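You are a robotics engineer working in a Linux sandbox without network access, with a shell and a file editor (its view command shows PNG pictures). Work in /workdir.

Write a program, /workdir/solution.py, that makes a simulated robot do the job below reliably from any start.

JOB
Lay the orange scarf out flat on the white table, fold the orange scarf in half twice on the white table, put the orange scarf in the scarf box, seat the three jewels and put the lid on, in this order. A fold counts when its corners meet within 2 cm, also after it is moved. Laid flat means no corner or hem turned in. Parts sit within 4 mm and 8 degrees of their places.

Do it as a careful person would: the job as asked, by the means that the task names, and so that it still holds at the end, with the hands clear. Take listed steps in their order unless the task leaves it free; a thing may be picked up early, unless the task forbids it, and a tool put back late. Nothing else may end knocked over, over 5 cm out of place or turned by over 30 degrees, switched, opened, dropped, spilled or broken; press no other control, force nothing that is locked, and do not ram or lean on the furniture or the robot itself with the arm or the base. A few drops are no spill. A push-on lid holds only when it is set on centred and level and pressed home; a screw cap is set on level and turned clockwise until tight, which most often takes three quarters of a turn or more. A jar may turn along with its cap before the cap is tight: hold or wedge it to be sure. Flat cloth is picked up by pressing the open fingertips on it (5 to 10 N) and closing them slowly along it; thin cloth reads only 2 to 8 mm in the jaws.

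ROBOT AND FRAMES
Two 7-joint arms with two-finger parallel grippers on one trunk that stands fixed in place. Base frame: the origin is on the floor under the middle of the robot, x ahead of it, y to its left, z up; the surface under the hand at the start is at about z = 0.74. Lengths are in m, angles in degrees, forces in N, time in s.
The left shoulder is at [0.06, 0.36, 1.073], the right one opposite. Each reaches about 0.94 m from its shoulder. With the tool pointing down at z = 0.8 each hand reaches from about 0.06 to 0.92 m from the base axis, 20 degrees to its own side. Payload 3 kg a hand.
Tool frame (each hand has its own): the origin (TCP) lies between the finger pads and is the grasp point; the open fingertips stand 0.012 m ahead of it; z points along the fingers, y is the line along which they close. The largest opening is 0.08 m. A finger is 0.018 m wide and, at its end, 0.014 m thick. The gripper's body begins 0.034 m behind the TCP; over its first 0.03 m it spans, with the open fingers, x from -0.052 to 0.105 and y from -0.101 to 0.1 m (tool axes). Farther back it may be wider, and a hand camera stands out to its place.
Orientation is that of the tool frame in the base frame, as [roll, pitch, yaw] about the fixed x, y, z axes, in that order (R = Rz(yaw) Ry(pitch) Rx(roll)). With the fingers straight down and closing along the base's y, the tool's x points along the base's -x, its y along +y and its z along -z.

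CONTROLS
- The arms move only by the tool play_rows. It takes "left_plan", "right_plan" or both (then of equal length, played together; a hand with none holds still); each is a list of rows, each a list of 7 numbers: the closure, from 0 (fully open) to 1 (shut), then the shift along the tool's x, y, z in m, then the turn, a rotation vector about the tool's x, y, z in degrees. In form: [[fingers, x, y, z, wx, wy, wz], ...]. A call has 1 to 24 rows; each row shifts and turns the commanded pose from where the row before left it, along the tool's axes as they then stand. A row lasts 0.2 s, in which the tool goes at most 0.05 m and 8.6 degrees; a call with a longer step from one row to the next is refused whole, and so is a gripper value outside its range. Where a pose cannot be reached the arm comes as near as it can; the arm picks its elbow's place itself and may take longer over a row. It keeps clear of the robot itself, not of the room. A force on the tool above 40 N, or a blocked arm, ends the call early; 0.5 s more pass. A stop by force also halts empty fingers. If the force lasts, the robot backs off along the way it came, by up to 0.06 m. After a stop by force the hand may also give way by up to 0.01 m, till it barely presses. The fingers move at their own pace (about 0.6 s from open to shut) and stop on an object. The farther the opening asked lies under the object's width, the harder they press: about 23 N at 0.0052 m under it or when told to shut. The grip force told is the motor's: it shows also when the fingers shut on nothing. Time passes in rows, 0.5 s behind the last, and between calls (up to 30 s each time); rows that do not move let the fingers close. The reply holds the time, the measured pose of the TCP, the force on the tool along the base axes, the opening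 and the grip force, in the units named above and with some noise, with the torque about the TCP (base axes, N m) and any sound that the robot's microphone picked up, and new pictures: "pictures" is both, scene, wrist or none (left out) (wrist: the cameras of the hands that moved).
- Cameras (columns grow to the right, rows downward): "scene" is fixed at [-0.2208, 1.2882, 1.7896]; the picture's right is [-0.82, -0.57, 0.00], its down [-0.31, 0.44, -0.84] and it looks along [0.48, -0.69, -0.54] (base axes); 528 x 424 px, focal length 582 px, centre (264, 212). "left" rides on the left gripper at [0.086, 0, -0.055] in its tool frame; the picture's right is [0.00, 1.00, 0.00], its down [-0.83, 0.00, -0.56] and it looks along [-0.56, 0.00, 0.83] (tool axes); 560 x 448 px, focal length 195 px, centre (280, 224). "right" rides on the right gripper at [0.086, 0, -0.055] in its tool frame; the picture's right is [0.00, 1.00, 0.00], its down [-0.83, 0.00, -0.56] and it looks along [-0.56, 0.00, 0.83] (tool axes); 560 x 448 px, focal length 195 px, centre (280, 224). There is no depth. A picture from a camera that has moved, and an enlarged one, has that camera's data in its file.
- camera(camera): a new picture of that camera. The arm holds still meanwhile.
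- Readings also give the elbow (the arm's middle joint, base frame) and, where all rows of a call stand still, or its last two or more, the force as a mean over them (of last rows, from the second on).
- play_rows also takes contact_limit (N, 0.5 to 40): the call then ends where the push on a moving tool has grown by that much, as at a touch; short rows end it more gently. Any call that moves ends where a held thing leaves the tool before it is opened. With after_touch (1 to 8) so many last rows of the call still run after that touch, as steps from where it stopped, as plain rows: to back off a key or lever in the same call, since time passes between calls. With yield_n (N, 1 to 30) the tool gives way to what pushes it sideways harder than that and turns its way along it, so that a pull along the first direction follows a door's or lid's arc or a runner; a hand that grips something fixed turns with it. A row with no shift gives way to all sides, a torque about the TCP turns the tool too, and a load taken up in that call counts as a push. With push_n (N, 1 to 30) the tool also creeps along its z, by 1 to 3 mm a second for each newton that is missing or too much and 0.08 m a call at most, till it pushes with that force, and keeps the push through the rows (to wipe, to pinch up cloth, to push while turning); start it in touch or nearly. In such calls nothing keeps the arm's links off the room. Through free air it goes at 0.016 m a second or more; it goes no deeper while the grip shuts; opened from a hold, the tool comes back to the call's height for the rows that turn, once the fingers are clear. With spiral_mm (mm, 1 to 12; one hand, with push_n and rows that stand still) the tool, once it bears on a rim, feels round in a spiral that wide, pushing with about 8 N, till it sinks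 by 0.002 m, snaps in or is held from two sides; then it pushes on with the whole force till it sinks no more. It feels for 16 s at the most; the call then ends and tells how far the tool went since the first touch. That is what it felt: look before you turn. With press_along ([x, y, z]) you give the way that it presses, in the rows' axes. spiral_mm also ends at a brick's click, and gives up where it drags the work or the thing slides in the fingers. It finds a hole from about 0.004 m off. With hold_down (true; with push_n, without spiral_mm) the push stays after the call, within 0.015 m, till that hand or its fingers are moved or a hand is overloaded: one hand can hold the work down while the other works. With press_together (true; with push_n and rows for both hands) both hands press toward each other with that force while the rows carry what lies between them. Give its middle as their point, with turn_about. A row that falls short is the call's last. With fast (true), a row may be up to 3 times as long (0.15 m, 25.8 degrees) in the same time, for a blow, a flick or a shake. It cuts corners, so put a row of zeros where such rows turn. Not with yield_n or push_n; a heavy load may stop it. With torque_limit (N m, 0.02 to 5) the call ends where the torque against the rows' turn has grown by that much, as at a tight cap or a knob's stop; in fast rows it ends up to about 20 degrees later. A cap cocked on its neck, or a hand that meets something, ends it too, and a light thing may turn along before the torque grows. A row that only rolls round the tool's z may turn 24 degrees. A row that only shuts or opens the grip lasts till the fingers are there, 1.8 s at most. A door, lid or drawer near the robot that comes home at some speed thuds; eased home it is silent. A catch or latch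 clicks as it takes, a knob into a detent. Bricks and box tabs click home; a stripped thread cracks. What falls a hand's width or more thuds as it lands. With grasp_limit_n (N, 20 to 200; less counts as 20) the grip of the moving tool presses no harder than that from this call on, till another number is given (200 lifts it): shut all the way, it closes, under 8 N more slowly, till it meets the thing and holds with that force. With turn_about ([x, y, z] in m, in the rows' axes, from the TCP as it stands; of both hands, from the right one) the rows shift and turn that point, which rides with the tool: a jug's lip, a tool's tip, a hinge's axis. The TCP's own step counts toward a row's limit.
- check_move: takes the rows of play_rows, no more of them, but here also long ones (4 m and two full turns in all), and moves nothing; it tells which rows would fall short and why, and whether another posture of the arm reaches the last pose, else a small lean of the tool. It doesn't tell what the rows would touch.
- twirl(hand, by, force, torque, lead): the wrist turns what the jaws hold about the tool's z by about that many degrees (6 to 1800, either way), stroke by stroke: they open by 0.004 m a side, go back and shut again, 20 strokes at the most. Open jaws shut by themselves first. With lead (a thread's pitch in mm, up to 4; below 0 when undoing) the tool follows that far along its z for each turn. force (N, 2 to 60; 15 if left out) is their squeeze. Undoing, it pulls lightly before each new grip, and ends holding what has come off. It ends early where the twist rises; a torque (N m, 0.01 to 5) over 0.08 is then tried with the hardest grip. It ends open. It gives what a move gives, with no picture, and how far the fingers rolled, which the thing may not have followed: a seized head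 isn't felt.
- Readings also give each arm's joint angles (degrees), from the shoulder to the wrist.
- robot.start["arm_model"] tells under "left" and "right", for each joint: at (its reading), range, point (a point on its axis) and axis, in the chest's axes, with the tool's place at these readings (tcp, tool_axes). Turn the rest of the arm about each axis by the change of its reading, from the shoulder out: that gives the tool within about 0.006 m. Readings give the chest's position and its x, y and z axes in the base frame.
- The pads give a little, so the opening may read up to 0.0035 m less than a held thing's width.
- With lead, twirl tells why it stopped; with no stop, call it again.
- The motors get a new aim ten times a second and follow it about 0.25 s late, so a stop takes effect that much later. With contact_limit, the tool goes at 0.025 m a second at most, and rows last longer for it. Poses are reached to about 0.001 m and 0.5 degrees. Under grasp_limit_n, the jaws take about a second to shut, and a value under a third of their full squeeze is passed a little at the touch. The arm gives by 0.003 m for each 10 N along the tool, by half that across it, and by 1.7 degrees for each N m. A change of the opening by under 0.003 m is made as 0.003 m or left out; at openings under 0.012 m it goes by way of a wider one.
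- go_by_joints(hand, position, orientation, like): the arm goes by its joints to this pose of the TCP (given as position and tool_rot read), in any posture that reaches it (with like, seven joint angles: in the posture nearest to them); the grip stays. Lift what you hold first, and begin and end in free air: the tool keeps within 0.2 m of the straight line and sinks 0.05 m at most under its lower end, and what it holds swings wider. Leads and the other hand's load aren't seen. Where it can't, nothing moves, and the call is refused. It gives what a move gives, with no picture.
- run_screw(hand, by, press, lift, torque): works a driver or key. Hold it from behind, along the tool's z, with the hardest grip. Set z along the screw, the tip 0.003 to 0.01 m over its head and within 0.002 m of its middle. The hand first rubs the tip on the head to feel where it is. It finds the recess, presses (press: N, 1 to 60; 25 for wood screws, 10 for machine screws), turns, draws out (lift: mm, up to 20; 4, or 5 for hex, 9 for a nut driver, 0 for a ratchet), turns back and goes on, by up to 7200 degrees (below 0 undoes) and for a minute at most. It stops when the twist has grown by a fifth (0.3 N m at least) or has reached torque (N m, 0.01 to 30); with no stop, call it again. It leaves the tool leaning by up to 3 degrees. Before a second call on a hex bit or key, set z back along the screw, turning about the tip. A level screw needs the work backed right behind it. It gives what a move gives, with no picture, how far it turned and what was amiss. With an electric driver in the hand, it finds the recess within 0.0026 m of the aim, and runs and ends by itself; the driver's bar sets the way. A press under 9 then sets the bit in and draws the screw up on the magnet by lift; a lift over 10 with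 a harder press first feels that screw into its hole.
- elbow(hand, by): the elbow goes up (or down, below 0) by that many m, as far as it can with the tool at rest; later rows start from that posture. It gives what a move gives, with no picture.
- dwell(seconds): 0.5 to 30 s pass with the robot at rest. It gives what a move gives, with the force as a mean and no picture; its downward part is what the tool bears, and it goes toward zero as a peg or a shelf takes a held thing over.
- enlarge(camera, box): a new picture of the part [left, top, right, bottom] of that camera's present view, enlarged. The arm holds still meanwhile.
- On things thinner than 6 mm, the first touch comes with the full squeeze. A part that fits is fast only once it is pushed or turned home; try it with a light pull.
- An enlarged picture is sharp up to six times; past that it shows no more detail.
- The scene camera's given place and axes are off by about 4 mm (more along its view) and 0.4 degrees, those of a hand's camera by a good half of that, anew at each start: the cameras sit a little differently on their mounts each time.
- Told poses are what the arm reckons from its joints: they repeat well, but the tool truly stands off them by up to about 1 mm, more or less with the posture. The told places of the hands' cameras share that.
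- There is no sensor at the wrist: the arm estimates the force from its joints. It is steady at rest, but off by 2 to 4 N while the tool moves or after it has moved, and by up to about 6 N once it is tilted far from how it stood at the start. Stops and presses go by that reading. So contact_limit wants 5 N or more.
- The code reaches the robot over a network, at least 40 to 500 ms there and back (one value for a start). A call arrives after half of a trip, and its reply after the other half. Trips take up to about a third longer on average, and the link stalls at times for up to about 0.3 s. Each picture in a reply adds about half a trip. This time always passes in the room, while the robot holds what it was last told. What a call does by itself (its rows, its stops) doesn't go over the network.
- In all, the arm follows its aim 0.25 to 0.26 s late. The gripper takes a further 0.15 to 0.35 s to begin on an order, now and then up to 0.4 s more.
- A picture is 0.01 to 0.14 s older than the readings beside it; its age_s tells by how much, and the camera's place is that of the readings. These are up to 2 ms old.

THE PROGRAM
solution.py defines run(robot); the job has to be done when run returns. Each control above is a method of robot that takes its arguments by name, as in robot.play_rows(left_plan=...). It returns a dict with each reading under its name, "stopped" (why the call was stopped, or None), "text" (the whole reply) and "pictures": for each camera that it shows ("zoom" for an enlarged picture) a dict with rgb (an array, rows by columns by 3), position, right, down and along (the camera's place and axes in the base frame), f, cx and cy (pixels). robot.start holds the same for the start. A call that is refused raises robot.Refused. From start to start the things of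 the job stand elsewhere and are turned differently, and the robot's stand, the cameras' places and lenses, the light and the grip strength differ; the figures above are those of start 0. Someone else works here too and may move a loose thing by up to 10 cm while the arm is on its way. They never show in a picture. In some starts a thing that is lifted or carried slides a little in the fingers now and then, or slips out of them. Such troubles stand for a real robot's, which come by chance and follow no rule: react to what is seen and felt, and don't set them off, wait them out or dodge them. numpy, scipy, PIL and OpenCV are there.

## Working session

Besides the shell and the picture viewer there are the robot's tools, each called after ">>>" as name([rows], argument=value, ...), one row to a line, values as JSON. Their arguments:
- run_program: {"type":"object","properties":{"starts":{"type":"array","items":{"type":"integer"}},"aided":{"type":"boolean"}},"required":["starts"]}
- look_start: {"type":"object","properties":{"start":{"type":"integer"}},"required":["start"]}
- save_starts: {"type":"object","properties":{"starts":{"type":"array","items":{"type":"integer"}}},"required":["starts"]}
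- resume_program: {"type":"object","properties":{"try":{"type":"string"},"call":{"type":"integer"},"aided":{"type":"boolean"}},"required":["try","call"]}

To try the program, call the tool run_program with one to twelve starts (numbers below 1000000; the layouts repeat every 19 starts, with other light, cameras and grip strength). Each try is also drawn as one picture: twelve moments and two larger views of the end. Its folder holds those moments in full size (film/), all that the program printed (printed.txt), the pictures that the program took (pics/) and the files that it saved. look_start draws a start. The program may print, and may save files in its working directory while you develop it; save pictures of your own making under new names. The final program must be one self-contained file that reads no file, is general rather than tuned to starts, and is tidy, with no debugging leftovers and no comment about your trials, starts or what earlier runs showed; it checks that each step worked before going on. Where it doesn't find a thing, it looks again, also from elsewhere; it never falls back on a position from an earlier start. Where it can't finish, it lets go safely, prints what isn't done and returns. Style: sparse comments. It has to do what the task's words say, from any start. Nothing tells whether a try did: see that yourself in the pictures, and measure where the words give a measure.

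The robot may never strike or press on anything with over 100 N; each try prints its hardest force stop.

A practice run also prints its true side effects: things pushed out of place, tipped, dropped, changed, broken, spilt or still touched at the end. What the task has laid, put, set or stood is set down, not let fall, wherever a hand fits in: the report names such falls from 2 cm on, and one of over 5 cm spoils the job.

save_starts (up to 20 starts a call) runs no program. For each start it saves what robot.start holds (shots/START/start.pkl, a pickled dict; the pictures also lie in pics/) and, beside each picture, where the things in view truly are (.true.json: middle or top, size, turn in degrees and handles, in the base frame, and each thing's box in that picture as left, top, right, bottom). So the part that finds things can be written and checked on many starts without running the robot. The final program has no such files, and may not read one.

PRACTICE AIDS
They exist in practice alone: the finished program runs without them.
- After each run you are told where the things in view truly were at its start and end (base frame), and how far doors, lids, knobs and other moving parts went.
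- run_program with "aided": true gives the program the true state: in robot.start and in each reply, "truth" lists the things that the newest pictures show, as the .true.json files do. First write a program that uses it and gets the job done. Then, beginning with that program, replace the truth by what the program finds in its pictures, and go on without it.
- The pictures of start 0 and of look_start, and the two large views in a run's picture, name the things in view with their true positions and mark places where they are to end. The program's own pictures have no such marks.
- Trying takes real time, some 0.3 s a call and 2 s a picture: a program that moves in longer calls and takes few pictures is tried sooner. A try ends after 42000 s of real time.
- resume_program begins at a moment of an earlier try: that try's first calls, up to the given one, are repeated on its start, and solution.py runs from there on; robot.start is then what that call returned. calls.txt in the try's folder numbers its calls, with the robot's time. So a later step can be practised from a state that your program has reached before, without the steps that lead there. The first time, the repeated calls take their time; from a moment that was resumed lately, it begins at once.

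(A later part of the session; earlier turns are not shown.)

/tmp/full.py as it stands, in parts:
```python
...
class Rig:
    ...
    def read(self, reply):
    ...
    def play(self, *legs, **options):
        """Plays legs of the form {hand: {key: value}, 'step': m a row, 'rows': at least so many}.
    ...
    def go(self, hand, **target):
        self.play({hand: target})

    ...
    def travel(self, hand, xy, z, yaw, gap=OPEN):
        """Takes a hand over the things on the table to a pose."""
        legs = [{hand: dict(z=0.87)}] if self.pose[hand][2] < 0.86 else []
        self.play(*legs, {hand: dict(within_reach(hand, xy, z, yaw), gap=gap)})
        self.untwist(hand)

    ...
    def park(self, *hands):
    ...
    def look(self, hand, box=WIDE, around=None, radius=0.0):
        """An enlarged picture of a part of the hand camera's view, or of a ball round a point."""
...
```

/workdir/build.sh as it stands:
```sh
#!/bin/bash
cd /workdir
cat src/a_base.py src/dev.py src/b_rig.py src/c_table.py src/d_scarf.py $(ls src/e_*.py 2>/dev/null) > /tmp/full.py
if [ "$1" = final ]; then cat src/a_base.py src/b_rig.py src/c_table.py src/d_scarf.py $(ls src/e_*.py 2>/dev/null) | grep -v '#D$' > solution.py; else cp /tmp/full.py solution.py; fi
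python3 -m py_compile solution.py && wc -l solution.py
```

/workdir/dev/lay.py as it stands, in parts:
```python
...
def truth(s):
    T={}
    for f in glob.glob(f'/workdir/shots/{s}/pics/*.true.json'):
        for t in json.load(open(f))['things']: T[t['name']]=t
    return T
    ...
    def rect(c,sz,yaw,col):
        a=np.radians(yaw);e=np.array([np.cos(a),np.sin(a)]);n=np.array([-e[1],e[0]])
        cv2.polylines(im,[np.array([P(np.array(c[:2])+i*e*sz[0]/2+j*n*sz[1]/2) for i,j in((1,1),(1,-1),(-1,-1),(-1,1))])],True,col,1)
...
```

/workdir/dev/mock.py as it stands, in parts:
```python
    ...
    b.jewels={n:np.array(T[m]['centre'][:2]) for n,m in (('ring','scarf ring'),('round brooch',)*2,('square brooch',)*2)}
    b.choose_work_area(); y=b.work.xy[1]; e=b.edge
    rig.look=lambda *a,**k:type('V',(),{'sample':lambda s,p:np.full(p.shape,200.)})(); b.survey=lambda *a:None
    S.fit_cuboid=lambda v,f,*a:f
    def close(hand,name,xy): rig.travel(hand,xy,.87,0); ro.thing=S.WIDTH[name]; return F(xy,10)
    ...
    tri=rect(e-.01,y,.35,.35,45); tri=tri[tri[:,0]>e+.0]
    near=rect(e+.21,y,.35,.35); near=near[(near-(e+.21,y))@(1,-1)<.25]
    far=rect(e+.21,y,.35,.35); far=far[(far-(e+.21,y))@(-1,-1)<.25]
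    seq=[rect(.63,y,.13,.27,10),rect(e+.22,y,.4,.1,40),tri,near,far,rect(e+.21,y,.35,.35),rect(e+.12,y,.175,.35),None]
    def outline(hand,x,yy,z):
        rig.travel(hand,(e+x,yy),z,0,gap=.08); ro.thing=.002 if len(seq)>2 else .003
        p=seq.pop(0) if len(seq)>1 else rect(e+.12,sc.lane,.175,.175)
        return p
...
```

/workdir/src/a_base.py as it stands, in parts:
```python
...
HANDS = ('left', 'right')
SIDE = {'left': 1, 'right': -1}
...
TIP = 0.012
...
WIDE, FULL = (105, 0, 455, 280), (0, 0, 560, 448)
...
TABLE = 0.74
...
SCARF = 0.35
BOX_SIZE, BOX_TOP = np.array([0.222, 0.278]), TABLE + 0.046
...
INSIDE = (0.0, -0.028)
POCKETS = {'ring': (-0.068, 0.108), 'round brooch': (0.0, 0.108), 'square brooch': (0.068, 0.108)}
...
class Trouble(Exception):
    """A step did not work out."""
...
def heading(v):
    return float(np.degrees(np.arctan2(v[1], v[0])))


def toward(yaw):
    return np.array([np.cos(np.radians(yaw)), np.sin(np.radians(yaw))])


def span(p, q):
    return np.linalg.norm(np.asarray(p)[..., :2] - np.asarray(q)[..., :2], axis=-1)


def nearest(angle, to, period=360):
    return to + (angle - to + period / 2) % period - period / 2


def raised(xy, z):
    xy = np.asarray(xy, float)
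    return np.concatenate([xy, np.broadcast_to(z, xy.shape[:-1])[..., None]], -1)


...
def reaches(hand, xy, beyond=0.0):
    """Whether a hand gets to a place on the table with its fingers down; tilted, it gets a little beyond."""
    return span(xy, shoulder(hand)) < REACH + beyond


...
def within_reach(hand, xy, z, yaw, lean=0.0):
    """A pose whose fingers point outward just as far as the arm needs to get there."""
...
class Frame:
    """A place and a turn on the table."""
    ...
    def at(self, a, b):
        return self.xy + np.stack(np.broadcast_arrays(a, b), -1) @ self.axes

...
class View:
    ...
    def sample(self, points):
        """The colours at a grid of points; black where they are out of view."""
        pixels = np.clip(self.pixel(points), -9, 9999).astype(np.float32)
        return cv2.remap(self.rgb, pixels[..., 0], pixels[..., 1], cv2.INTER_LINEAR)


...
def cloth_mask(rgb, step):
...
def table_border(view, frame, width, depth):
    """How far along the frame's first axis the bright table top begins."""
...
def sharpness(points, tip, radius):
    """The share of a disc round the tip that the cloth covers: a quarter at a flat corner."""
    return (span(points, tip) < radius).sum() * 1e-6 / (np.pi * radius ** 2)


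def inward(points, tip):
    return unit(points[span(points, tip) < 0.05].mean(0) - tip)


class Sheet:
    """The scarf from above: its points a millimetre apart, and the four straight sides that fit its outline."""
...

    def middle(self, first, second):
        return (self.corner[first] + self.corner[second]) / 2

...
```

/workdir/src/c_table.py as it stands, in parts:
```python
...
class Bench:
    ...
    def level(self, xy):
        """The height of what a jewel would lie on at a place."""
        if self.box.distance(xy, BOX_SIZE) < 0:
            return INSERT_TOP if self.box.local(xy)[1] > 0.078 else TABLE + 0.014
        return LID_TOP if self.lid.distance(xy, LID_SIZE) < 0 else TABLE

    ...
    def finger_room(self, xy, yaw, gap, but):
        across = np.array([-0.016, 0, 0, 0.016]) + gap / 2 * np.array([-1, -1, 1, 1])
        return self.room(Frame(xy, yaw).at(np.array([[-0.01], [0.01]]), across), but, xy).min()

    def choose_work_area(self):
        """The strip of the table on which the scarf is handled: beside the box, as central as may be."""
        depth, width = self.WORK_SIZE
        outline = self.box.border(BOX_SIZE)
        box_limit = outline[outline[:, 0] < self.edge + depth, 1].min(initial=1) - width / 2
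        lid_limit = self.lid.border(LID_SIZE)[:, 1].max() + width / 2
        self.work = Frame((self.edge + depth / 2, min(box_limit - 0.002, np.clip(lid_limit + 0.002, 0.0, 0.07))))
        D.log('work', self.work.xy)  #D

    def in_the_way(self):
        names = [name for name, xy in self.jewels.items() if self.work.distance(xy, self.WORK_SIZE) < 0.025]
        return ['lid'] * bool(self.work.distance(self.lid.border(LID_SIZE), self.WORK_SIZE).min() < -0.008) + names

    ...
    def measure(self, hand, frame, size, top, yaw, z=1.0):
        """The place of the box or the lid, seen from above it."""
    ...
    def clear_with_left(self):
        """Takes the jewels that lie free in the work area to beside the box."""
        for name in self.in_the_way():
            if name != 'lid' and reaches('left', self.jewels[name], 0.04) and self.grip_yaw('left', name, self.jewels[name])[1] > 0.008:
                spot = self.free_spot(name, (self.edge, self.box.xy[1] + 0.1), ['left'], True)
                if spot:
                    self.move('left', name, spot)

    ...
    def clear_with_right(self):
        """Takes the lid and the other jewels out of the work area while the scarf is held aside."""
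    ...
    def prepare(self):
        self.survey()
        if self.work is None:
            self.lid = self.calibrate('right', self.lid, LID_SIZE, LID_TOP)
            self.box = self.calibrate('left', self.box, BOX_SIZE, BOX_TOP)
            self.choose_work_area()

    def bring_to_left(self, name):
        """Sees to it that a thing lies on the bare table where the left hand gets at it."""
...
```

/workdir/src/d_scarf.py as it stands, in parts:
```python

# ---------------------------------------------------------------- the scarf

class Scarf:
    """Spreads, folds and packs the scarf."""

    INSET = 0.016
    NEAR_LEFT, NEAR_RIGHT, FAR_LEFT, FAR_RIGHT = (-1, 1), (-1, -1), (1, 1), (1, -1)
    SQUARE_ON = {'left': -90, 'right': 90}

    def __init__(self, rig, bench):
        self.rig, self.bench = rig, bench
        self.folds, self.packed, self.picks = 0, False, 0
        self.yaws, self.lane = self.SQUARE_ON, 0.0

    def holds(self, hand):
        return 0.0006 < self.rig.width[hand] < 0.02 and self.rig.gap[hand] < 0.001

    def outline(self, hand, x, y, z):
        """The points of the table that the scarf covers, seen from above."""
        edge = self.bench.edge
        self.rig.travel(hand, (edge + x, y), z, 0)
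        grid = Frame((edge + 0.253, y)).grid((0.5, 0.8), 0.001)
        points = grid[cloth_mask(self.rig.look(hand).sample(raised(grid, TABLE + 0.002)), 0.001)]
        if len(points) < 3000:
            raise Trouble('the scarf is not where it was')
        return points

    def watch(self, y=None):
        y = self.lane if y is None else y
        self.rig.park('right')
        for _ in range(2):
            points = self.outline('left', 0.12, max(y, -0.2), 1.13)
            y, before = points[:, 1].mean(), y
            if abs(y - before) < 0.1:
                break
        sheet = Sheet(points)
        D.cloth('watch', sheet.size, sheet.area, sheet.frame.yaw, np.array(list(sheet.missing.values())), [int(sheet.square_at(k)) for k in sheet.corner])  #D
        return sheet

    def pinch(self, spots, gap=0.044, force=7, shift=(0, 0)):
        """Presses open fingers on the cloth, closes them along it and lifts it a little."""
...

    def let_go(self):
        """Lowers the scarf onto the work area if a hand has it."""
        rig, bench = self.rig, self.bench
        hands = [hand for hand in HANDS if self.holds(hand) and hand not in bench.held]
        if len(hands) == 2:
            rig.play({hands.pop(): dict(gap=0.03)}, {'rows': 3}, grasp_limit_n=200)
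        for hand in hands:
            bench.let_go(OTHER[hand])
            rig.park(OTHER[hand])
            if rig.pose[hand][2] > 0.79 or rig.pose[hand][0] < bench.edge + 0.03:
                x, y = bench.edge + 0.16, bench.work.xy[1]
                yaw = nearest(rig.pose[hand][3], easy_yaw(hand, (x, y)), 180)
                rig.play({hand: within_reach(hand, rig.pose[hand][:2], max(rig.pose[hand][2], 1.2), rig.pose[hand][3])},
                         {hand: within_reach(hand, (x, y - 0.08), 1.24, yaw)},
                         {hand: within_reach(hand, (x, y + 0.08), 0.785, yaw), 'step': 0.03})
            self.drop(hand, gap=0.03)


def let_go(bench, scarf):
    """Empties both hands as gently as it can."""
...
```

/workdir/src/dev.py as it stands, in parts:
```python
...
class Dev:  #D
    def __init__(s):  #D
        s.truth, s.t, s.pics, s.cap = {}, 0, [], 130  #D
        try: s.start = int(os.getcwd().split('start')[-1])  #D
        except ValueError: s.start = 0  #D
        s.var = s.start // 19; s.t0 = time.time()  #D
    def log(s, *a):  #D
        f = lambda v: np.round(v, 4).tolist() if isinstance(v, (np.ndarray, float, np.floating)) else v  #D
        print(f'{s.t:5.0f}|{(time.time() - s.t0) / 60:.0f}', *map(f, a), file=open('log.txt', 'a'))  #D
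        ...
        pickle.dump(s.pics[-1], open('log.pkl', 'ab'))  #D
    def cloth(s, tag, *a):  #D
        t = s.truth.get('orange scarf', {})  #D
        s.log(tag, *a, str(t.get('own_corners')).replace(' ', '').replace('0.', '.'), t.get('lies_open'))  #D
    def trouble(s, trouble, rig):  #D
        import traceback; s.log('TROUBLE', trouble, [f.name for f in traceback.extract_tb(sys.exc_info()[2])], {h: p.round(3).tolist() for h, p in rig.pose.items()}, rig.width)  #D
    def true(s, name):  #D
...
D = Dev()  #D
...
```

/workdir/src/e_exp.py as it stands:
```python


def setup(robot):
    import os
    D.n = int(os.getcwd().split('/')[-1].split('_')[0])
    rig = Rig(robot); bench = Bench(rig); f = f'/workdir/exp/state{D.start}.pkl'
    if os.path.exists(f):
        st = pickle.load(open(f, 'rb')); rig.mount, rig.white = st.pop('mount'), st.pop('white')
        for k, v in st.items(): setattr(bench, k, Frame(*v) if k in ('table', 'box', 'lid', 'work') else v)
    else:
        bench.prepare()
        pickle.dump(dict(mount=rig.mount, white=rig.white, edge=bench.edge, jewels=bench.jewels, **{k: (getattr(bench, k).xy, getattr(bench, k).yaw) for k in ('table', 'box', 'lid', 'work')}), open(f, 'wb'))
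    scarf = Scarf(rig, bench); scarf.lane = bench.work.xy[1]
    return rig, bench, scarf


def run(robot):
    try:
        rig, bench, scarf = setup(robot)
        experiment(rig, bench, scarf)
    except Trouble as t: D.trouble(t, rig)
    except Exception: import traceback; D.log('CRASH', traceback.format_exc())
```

```bash
cd /workdir && mv src/e_exp.py exp/e_exp.py && mv src/e_z.py exp/e_z_031.py && python3 - <<'EOF'
s=open('src/c_table.py').read()
s=s.replace('''            self.choose_work_area()

    def bring''','''            self.choose_work_area()

    def bring''')
old='''        self.work = Frame((self.edge + depth / 2, min(box_limit - 0.002, np.clip(lid_limit + 0.002, 0.0, 0.07))))
        D.log('work', self.work.xy)  #D
'''
new='''        lane = min(box_limit - 0.002, np.clip(lid_limit + 0.002, 0.0, 0.07))
        self.rig.travel('left', (self.edge + 0.12, lane), 1.13, 0)
        self.edge += table_border(self.rig.look('left'), Frame((self.edge, lane)), 0.5, 0.04)
        self.work = Frame((self.edge + depth / 2, lane))
        D.log('work', self.work.xy, self.edge)  #D
'''
assert old in s
s=s.replace(old,new)
open('src/c_table.py','w').write(s)

s=open('src/a_base.py').read()
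old=s[s.index("    def middle(self, first, second):"):]
new='''    def midway(self, axis, sign, inset):
        """The point halfway along one of the sides, so far inside it."""
        local = self.frame.local(self.points)
        out, along = local[:, axis] * sign, local[:, 1 - axis]
        strip = along[np.abs(out - out.max() + 0.05) < 0.015]
        half = (strip.min() + strip.max()) / 2
        depth = sign * (out[np.abs(along - half) < 0.01].max(initial=0) - inset)
        return self.frame.at(*((depth, half) if axis == 0 else (half, depth)))

    def matches(self, size, slack):
        """Whether the near, right, far and left side are as long as those of a rectangle, with all its corners there."""
        return (np.abs(self.sides - np.tile(size[::-1], 2)).max() < slack and max(self.missing.values()) < slack
                and self.area > (1 - 3 * slack) * np.prod(size))

    def has_near_hem(self, slack):
        ends = self.tip[self.NEAR_LEFT], self.tip[self.NEAR_RIGHT]
        return (self.area > 0.6 * SCARF ** 2 and -slack < span(*ends) - SCARF < 0.02 and abs(heading(ends[0] - ends[1]) - 90) < 25
                and cKDTree(self.points[::7]).query(np.linspace(*ends, 30))[0].max() < 0.015)
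'''
s=s.replace(old,new)
open('src/a_base.py','w').write(s)

s=open('src/d_scarf.py').read()
tail=s[s.index("    def let_go(self):\n"):]
head='''

# ---------------------------------------------------------------- the scarf

class Scarf:
    """Spreads, folds and packs the scarf."""

    SQUARE_ON = {'left': -90, 'right': 90}
    OVERHANG = 0.018

    def __init__(self, rig, bench):
        self.rig, self.bench = rig, bench
        self.folds, self.packed, self.picks, self.passes = 0, False, 0, 0
        self.yaws, self.lane = self.SQUARE_ON, 0.0

    def holds(self, hand):
        return 0.0006 < self.rig.width[hand] < 0.02 and self.rig.gap[hand] < 0.001

    def outline(self, hand, x, y, z):
        """The points of the table that the scarf covers, seen from above."""
        edge = self.bench.edge
        self.rig.travel(hand, (edge + x, y), z, 0)
        grid = Frame((edge + 0.253, y)).grid((0.5, 0.8), 0.001)
        points = grid[cloth_mask(self.rig.look(hand).sample(raised(grid, TABLE + 0.002)), 0.001)]
        if len(points) < 3000:
            raise Trouble('the scarf is not where it was')
        return points

    def watch(self, y=None):
        y = self.lane if y is None else y
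        self.rig.park('right')
        for _ in range(2):
            points = self.outline('left', 0.12, max(y, -0.2), 1.13)
            y, before = points[:, 1].mean(), y
            if abs(y - before) < 0.1:
                break
        sheet = Sheet(points)
        D.cloth('watch', round(sheet.area / SCARF ** 2, 3), 'sides', (sheet.sides * 1000).astype(int), 'miss', (np.array(list(sheet.missing.values())) * 1000).astype(int), round(sheet.frame.yaw))  #D
        return sheet

    def pinch(self, spots, gap=0.044, force=7, floor=TABLE):
        """Presses open fingers on the cloth, closes them along it and lifts it a little."""
        rig = self.rig

        def height(hand, gap):
            return floor + TIP + 0.001 + (gap / 2 + 0.014) * abs(np.sin(np.radians(spots[hand].get('roll', 0))))

        rig.play({hand: dict(spot, z=max(floor + 0.1, rig.pose[hand][2] - 0.2), gap=gap) for hand, spot in spots.items()},
                 {**{hand: dict(z=height(hand, gap) + 0.015) for hand in spots}, 'step': 0.035},
                 {**{hand: dict(z=height(hand, gap)) for hand in spots}, 'step': 0.006})
        rig.play({**{hand: {} for hand in spots}, 'rows': 5}, push_n=force)
        for _ in range(4):
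            rig.gap.update({hand: min(rig.width[hand], gap) for hand in spots})
            left = max(rig.gap[hand] for hand in spots)
            shut = {hand: dict(gap=0, z=rig.pose[hand][2] + height(hand, 0) - height(hand, left)) for hand in spots}
            if not rig.play({**shut, 'rows': max(1, int(left / 0.004))}, push_n=force):
                break
        rig.play({**{hand: dict(z=floor + TIP + 0.025) for hand in spots}, 'step': 0.012}, {'rows': 2}, grasp_limit_n=200)
        rig.look(next(iter(spots)), (140, 150, 420, 374)); D.cloth('pinched', {h: rig.width[h] for h in spots})  #D
        return all(self.holds(hand) for hand in spots)

    def drop(self, *hands, gap=0.056):
        self.rig.play({hand: dict(gap=gap) for hand in hands}, {'rows': 3}, grasp_limit_n=200)
        self.rig.play({hand: dict(z=max(0.86, self.rig.pose[hand][2])) for hand in hands})

    def haul(self, *legs):
        self.rig.play(*legs)
        if not all(self.holds(hand) for hand in HANDS if hand in legs[0]):
            raise Trouble('the scarf slipped from the fingers')

    def both(self, width, x, z, step=0.045):
        """A leg for the two hands side by side, x ahead of the table's edge."""
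        return {'step': step, **{hand: within_reach(hand, (self.bench.edge + x, self.lane + SIDE[hand] * width / 2), z,
                                                    self.yaws[hand]) for hand in HANDS}}

    def slanted(self, hand, x, y, z, tilt):
        """The pose with the fingertips at a place, x ahead of the table's edge, and tilted to point away from the robot."""
        down, ahead = TIP * toward(tilt)
        return dict(xy=(self.bench.edge + x - ahead, y), z=z + down, yaw=self.SQUARE_ON[hand], lean=0, roll=SIDE[hand] * tilt)

    def grip_overhang(self, places):
        """Scoops up the hem that hangs over the table's edge with the lower finger, and shuts the jaws on it."""
        def leg(x, z, gap, step):
            across, up = gap / 2 * toward(60)
            return {'step': step, **{hand: dict(self.slanted(hand, x + across, y, TABLE + z + up, 60), gap=gap)
                                     for hand, y in places.items()}}

        self.rig.play(leg(-0.045, 0.07, 0.065, 0.045), leg(-0.045, -0.045, 0.065, 0.04), {'rows': 2}, leg(-0.003, -0.045, 0.065, 0.015))
        self.rig.play(leg(-0.003, -0.025, 0.045, 0.005), leg(-0.009, -0.003, 0.022, 0.005), leg(-0.003, 0.0, 0.014, 0.003), {'rows': 2})
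        self.rig.play(leg(-0.003, 0.002, 0.0, 0.005), {'rows': 3})
        [self.rig.look(h, (140, 150, 420, 374)) for h in places]; D.cloth('scooped', dict(self.rig.width))  #D
        self.haul({'step': 0.01, **{hand: self.slanted(hand, 0.002, y, 0.77, 60) for hand, y in places.items()}})

    def slip_out(self, *hands):
        """Opens slanted hands and draws them back from under the cloth."""
        rig = self.rig
        rig.play({hand: dict(gap=0.03) for hand in hands}, {'rows': 3}, grasp_limit_n=200)
        rig.play({'step': 0.03, **{hand: dict(x=rig.pose[hand][0] - 0.06, z=0.87) for hand in hands}})

    def pick_up(self, sheet):
        """Lifts the scarf with the left hand by the sharpest tip of its outline."""
        tips = cv2.convexHull(sheet.points.astype(np.float32))[:, 0]
        options = []
        for tip in sorted(tips, key=lambda tip: sharpness(sheet.points, tip, 0.06)):
            along = inward(sheet.points, tip)
            xy = tip + 0.02 * along
            yaw = nearest(heading(along), -50, 180)
            if (reaches('left', xy) and self.bench.level(xy) == TABLE and self.bench.finger_room(xy, yaw, 0.06, 'scarf') > 0.003
                    and all(span(xy, other['xy']) > 0.04 for other in options)):
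                options.append(dict(xy=xy, yaw=yaw))
        if not options:
            raise Trouble('no part of the scarf can be pinched')
        spot = options[self.picks % len(options)]
        D.log('tip', spot['xy'], spot['yaw'])  #D
        if not self.pinch({'left': spot}, 0.06):
            self.picks += 1
            raise Trouble('the scarf was not pinched')
        self.haul({'left': dict(z=0.95), 'step': 0.03}, {'left': dict(xy=(0.53, np.clip(spot['xy'][1], 0, 0.3)), z=1.28)})

    def take_trailing_corner(self):
        """Draws the hanging scarf over the table's edge; the right hand takes the corner that comes last."""
        rig, edge = self.rig, self.bench.edge

        def leg(x, y, z, step, roll=0):
            pose = within_reach('left', (edge + x, self.lane + y), z, -50)
            return {'left': dict(pose, lean=pose['lean'] + roll * 0.75, roll=pose['roll'] - roll * 0.65), 'step': step}

        def trailing():
            points = self.outline('right', 0.12, self.lane - 0.12, 1.02)
            behind = points[(points - rig.pose['left'][:2]) @ toward(50) < 0]
            if len(behind) < 500:
                raise Trouble('the trailing scarf was not seen')
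            tip = behind[np.argmax(span(behind, rig.pose['left']))]
            D.cloth('trail', tip, heading(inward(points, tip)), sharpness(points, tip, 0.05))  #D
            return tip, inward(points, tip)

        self.haul(leg(-0.06, -0.05, 1.26, 0.048), leg(-0.06, -0.15, 1.02, 0.048), leg(0.33, 0.1, 0.94, 0.035),
                  leg(0.36, 0.27, 0.85, 0.035, 18))
        tip, along = trailing()
        for height in (0.95, 1.03):
            if tip[0] < edge + 0.025:
                self.haul(leg(0.4, 0.25, height, 0.035, 18), leg(0.4, 0.3, 0.85, 0.035, 18))
                tip, along = trailing()
        for inset, roll in ((0.02, 1.5), (0.03, 0), (0.016, 3)):
            if self.pinch({'right': dict(xy=tip + inset * along, yaw=max(heading(along) - 90, -75), roll=roll)}):
                return
            self.drop('right')
            tip, along = trailing()
        raise Trouble('the trailing corner was not pinched')

    def stretch(self, least, most, z):
        """Draws the hands apart, no farther than the scarf allows, and tells how far apart they may be."""
        self.haul(self.both(least, 0.2, z), {'rows': 2})
        taut = self.rig.play(self.both(most, 0.2, z, 0.005), contact_limit=8)
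        width = span(self.rig.pose['left'], self.rig.pose['right']) - (0.02 if taut else 0)
        D.log('taut', least, most, width, dict(self.rig.width))  #D
        self.haul(self.both(width, 0.2, z))
        return width

    def lay_triangle(self):
        """Lays the scarf down from its diagonal, so that a neighbour of the right hand's corner points outward."""
        self.yaws = {'left': 0, 'right': 0}
        apart = min(0.42, span(self.rig.pose['left'], self.rig.pose['right']))
        width = self.stretch(apart, min(1.15 * apart, 0.455), 1.1)
        self.haul(self.both(width, 0.42, 1.07), self.both(width, 0.35, 0.99, 0.03),
                  self.both(width, 0.14, 0.81, 0.035), self.both(width, 0.06, 0.78, 0.03))
        self.drop('left', gap=0.04)

    def take_apex(self):
        """Pinches the top layer near the triangle's tip with the left hand."""
        for inset, along in ((0.016, 0.045), (0.026, 0.05), (0.02, 0.06)):
            points = self.outline('left', 0.17, self.lane + 0.1, 1.1)
            apex = points[np.argmax(points[:, 0])]
            hem = heading(apex - self.rig.pose['right'][:2])
            D.cloth('apex', apex, hem, span(apex, self.rig.pose['right']), heading(inward(points, apex)), sharpness(points, apex, 0.05))  #D
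            if self.pinch({'left': within_reach('left', Frame(apex, hem).at(-inset, along), TABLE + TIP, hem - 180, -6)}):
                return
            self.drop('left')
        raise Trouble('the second corner was not pinched')

    def open_out(self, sheet):
        """Gets two neighbouring corners of the crumpled scarf into the hands and draws it over the edge onto the table."""
        bench = self.bench
        self.pick_up(sheet)
        if len(bench.jewels) < len(POCKETS) or bench.in_the_way():
            self.haul({'left': dict(xy=(0.56, 0.45), z=1.36)})
            bench.clear_with_right()
        self.take_trailing_corner()
        self.lay_triangle()
        self.take_apex()
        self.yaws = {'left': -90, 'right': 45}
        width = self.stretch(0.25, 0.295, 1.14)
        self.haul(self.both(width, -0.03, 1.12), self.both(width, -0.03, 0.95),
                  self.both(width, 0.17, 0.79, 0.03), self.both(width, 0.355, 0.78, 0.03))
        self.drop(*HANDS)

    def slide_to_edge(self, sheet):
        """Slides the scarf with shut fingers till its near hem hangs over the edge; tells the length of that hem."""
        rig = self.rig
        tips = dict(zip(HANDS, (sheet.tip[Sheet.NEAR_LEFT], sheet.tip[Sheet.NEAR_RIGHT])))
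        length = span(*tips.values())
        hem = Frame(np.mean(list(tips.values()), 0), heading(tips['left'] - tips['right']) - 90)
        goal = Frame((self.bench.edge - self.OVERHANG - 0.002, self.lane))
        across = {hand: SIDE[hand] * (length / 2 - 0.035) for hand in HANDS}
        rig.play({hand: dict(xy=hem.at(0.048, across[hand]), z=0.84, yaw=self.SQUARE_ON[hand], lean=0, roll=0, gap=0.004) for hand in HANDS},
                 {**{hand: dict(z=TABLE + TIP + 0.015) for hand in HANDS}, 'step': 0.035},
                 {**{hand: dict(z=TABLE + TIP + 0.002) for hand in HANDS}, 'step': 0.006})
        rig.play({**{hand: {} for hand in HANDS}, 'rows': 4}, push_n=5)
        rig.play({**{hand: dict(xy=goal.at(0.048, across[hand])) for hand in HANDS}, 'step': 0.012}, {'rows': 1}, push_n=5)
        rig.play({hand: dict(z=0.82) for hand in HANDS})
        D.cloth('slid', length)  #D
        return length

    def lay_again(self, sheet):
        """Lets the scarf hang from its near corners, held flat, and lays it down again toward the robot."""
        half = self.slide_to_edge(sheet) / 2 - 0.014
        places = {hand: self.lane + SIDE[hand] * half for hand in HANDS}
        self.grip_overhang(places)

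        def leg(x, z, step=0.045):
            return {'step': step, **{hand: self.slanted(hand, x, y, z, 35) for hand, y in places.items()}}

        far = min(0.48, 0.87 - self.bench.edge)
        self.haul(leg(0.05, 0.87), leg(0.2, 1.12), leg(far, 1.09), {'rows': 3})
        D.cloth('hung')  #D
        self.haul(leg(far - 0.08, 1.03, 0.03), leg(0.12, 0.79, 0.03), leg(0.045, 0.762, 0.02))
        self.slip_out(*HANDS)

    def lay_flat(self, sheet):
        """Works on the scarf till it lies flat in the work area."""
        fresh = True
        for _ in range(8):
            if sheet.matches((SCARF, SCARF), 0.01 + 0.001 * min(self.passes, 5)):
                return sheet
            if sheet.has_near_hem(0.05 if fresh else 0.025):
                self.lay_again(sheet)
                self.passes, fresh = self.passes + 1, False
            else:
                self.open_out(sheet)
                fresh = True
            sheet = self.watch()
        raise Trouble('the scarf did not come to lie flat')

    def first_fold(self, sheet):
        """Lifts the scarf by its middle line and draws it, doubled, onto the table till its hems just hang over the edge."""
        middles = {hand: sheet.midway(1, SIDE[hand], 0.014) for hand in HANDS}
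        yaw, width = heading(middles['left'] - middles['right']) - 90, span(*middles.values())
        if not self.pinch({hand: within_reach(hand, middles[hand], TABLE + TIP, yaw + self.SQUARE_ON[hand]) for hand in HANDS}, 0.033, 9):
            self.drop(*HANDS)
            raise Trouble('the middle of the scarf was not pinched')
        self.yaws = self.SQUARE_ON
        self.haul({**{hand: dict(z=0.96) for hand in HANDS}, 'step': 0.03}, self.both(width, -0.025, 0.97),
                  self.both(width, -0.025, 0.87, 0.035), self.both(width, 0.07, 0.8, 0.03), self.both(width, 0.137, 0.78, 0.02))
        self.drop(*HANDS)

    def second_fold(self, sheet):
        """Lifts the halved scarf by the middles of its hems and its crease, and lays it down doubled, toward the left."""
        rig, edge = self.rig, self.bench.edge
        crease = sheet.midway(0, 1, 0.02)
        rig.park('left')
        rig.travel('right', (edge, self.lane), 0.9, 90)
        self.grip_overhang({'right': sheet.midway(0, -1, 0)[1] - 0.007})
        rig.go('left', xy=crease + (0.03, 0.1), z=0.92, yaw=-180, lean=8, roll=0)
        for gap in (0.05, 0.06):
            if self.pinch({'left': within_reach('left', crease, TABLE + TIP, -180, 6)}, gap):
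                break
            self.drop('left')
        else:
            raise Trouble('the crease was not pinched')

        def leg(x, aside, z, step=0.025, tilt=32):
            return {'right': self.slanted('right', x, crease[1] + aside + 0.012, z - 0.008, tilt),
                    'left': within_reach('left', crease + (x, aside), z, -180, 10), 'step': step}

        self.haul(leg(0.005, -0.005, 0.84, tilt=45), leg(0.06, -0.04, 0.96), leg(0.06, -0.15, 0.96))
        D.cloth('hanging')  #D
        self.haul(leg(0.06, -0.08, 0.885), leg(0.06, -0.01, 0.85), leg(0.06, 0.06, 0.8), leg(0.06, 0.11, 0.778, 0.02))
        rig.look('right', FULL); rig.look('left', FULL); D.cloth('laid')  #D
        self.drop('left', gap=0.045)
        self.slip_out('right')

    def pack(self, sheet):
        """Draws the folded scarf by its closed corner over the box's rim, along one of the box's diagonals."""
        rig, box = self.rig, self.bench.box
        inside, out = box.at(*INSIDE), sheet.frame.yaw + 45
        for inset, gap in ((0.026, 0.06), (0.035, 0.05)):
            if self.pinch({'left': dict(xy=sheet.corner[Sheet.FAR_LEFT] - inset * toward(out), yaw=out - 180, lean=0, roll=0)}, gap):
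                break
            self.drop('left')
        else:
            raise Trouble('the folded scarf was not pinched')
        way = nearest(box.yaw + 45, heading(inside - rig.pose['left'][:2]), 90)

        def leg(ahead, z, step=0.02):
            return {'left': within_reach('left', inside + ahead * toward(way), z, way - 180), 'step': step}

        D.log('way', way, out)  #D
        self.haul({'left': dict(z=0.81), 'step': 0.015}, leg(-0.17, 0.83), leg(-0.04, 0.83), leg(0.05, 0.82), leg(0.09, 0.785, 0.012))
        D.cloth('in')  #D
        self.drop('left', gap=0.04)
        box, view = self.bench.measure('left', box, BOX_SIZE, BOX_TOP, nearest(box.yaw, 0, 90))
        grid = box.grid((0.4, 0.45), 0.001)
        local = box.local(grid[cloth_mask(view.sample(raised(grid, TABLE + 0.012)), 0.001)])
        D.cloth('packed', len(local), local.min(0), local.max(0))  #D

    def fold_and_pack(self):
        bench = self.bench
        bench.clear_with_left()
        self.lane = bench.work.xy[1]
        sheet = self.watch(bench.cloth[:, 1].mean() if len(bench.cloth) else None)
        shapes = (SCARF, SCARF), (SCARF / 2 - self.OVERHANG, SCARF), (SCARF / 2, SCARF / 2)
        if not sheet.matches(shapes[self.folds], 0.03):
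            self.folds = 0
        if self.folds == 0:
            sheet = self.lay_flat(sheet)
        while self.folds < 2:
            (self.first_fold, self.second_fold)[self.folds](sheet)
            self.folds += 1
            sheet = self.watch()
            if not sheet.matches(shapes[self.folds], 0.03):
                raise Trouble('the fold is not true')
        self.pack(sheet)
        self.packed = True
        bench.cloth = bench.cloth[:0]

'''
open('src/d_scarf.py','w').write(head+tail)

s=open('src/dev.py').read()
old=s[s.index("    def cloth(s, tag"):s.index("    def trouble(")]
new='''    def cloth(s, tag, *a):  #D
        t = s.truth.get('orange scarf', {}); c = np.array(t.get('own_corners', [[0, 0, 0]] * 4))  #D
        d = sorted(int(1000 * np.linalg.norm(c[i] - c[j])) for i in range(4) for j in range(i))  #D
        s.log(tag, *a, 'T', str(t.get('own_corners')).replace(' ', '').replace('0.', '.'), t.get('lies_open'), 'd', str(d).replace(' ', ''))  #D
'''
s=s.replace(old,new)
open('src/dev.py','w').write(s)

s=open('dev/mock.py').read()
a=s.index("    near=rect("); b=s.index("    def outline")
s=s[:a]+'''    near=rect(e+.21,y,.35,.35); near=near[(near-(e+.21,y))@(1,-1)<.25]
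    seq=[rect(.63,y,.13,.27,10),rect(e+.22,y,.4,.1,40),tri,near,rect(e+.21,y,.35,.35),rect(e+.0785,y,.157,.35),None]
'''+s[b:]
s=s.replace("rect(e+.12,sc.lane,.175,.175)","rect(e+.14,sc.lane+.025,.175,.175)")
s=s.replace("    b.choose_work_area(); y=b.work.xy[1]; e=b.edge\n    rig.look=lambda *a,**k:type('V',(),{'sample':lambda s,p:np.full(p.shape,200.)})(); b.survey=lambda *a:None\n",
"    rig.look=lambda *a,**k:type('V',(),{'sample':lambda s,p:np.zeros(p.shape)+(200,130,50)})(); b.survey=lambda *a:None; S.table_border=lambda *a:0\n    b.choose_work_area(); y=b.work.xy[1]; e=b.edge\n")
open('dev/mock.py','w').write(s)
EOF
./build.sh && mkdir -p /tmp/w && cd /tmp/w && python3 /workdir/dev/mock.py 0 1 2 3 4 5 6 7 8 9 10 11 12 13 14 15 16 17 18
```

```text
1335 solution.py
0 ok 324 489 {}
1 ok 321 487 {}
2 ok 299 494 {}
3 ok 323 466 {}
4 ok 298 469 {}
5 ok 327 497 {}
6 ok 320 460 {}
7 ok 323 486 {}
8 ok 302 473 {}
9 ok 297 462 {}
10 ok 276 448 {}
11 ok 323 486 {}
12 ok 344 479 {}
13 ok 299 470 {}
14 ok 296 469 {}
15 ok 325 485 {}
16 ok 326 494 {}
17 ok 323 494 {}
18 ok 321 466 {}
```

```bash
cd /workdir && sed -i 's/{}, 0, \[\], 130/{}, 0, [], 75/' src/dev.py && ./build.sh
```

```text
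1335 solution.py
```

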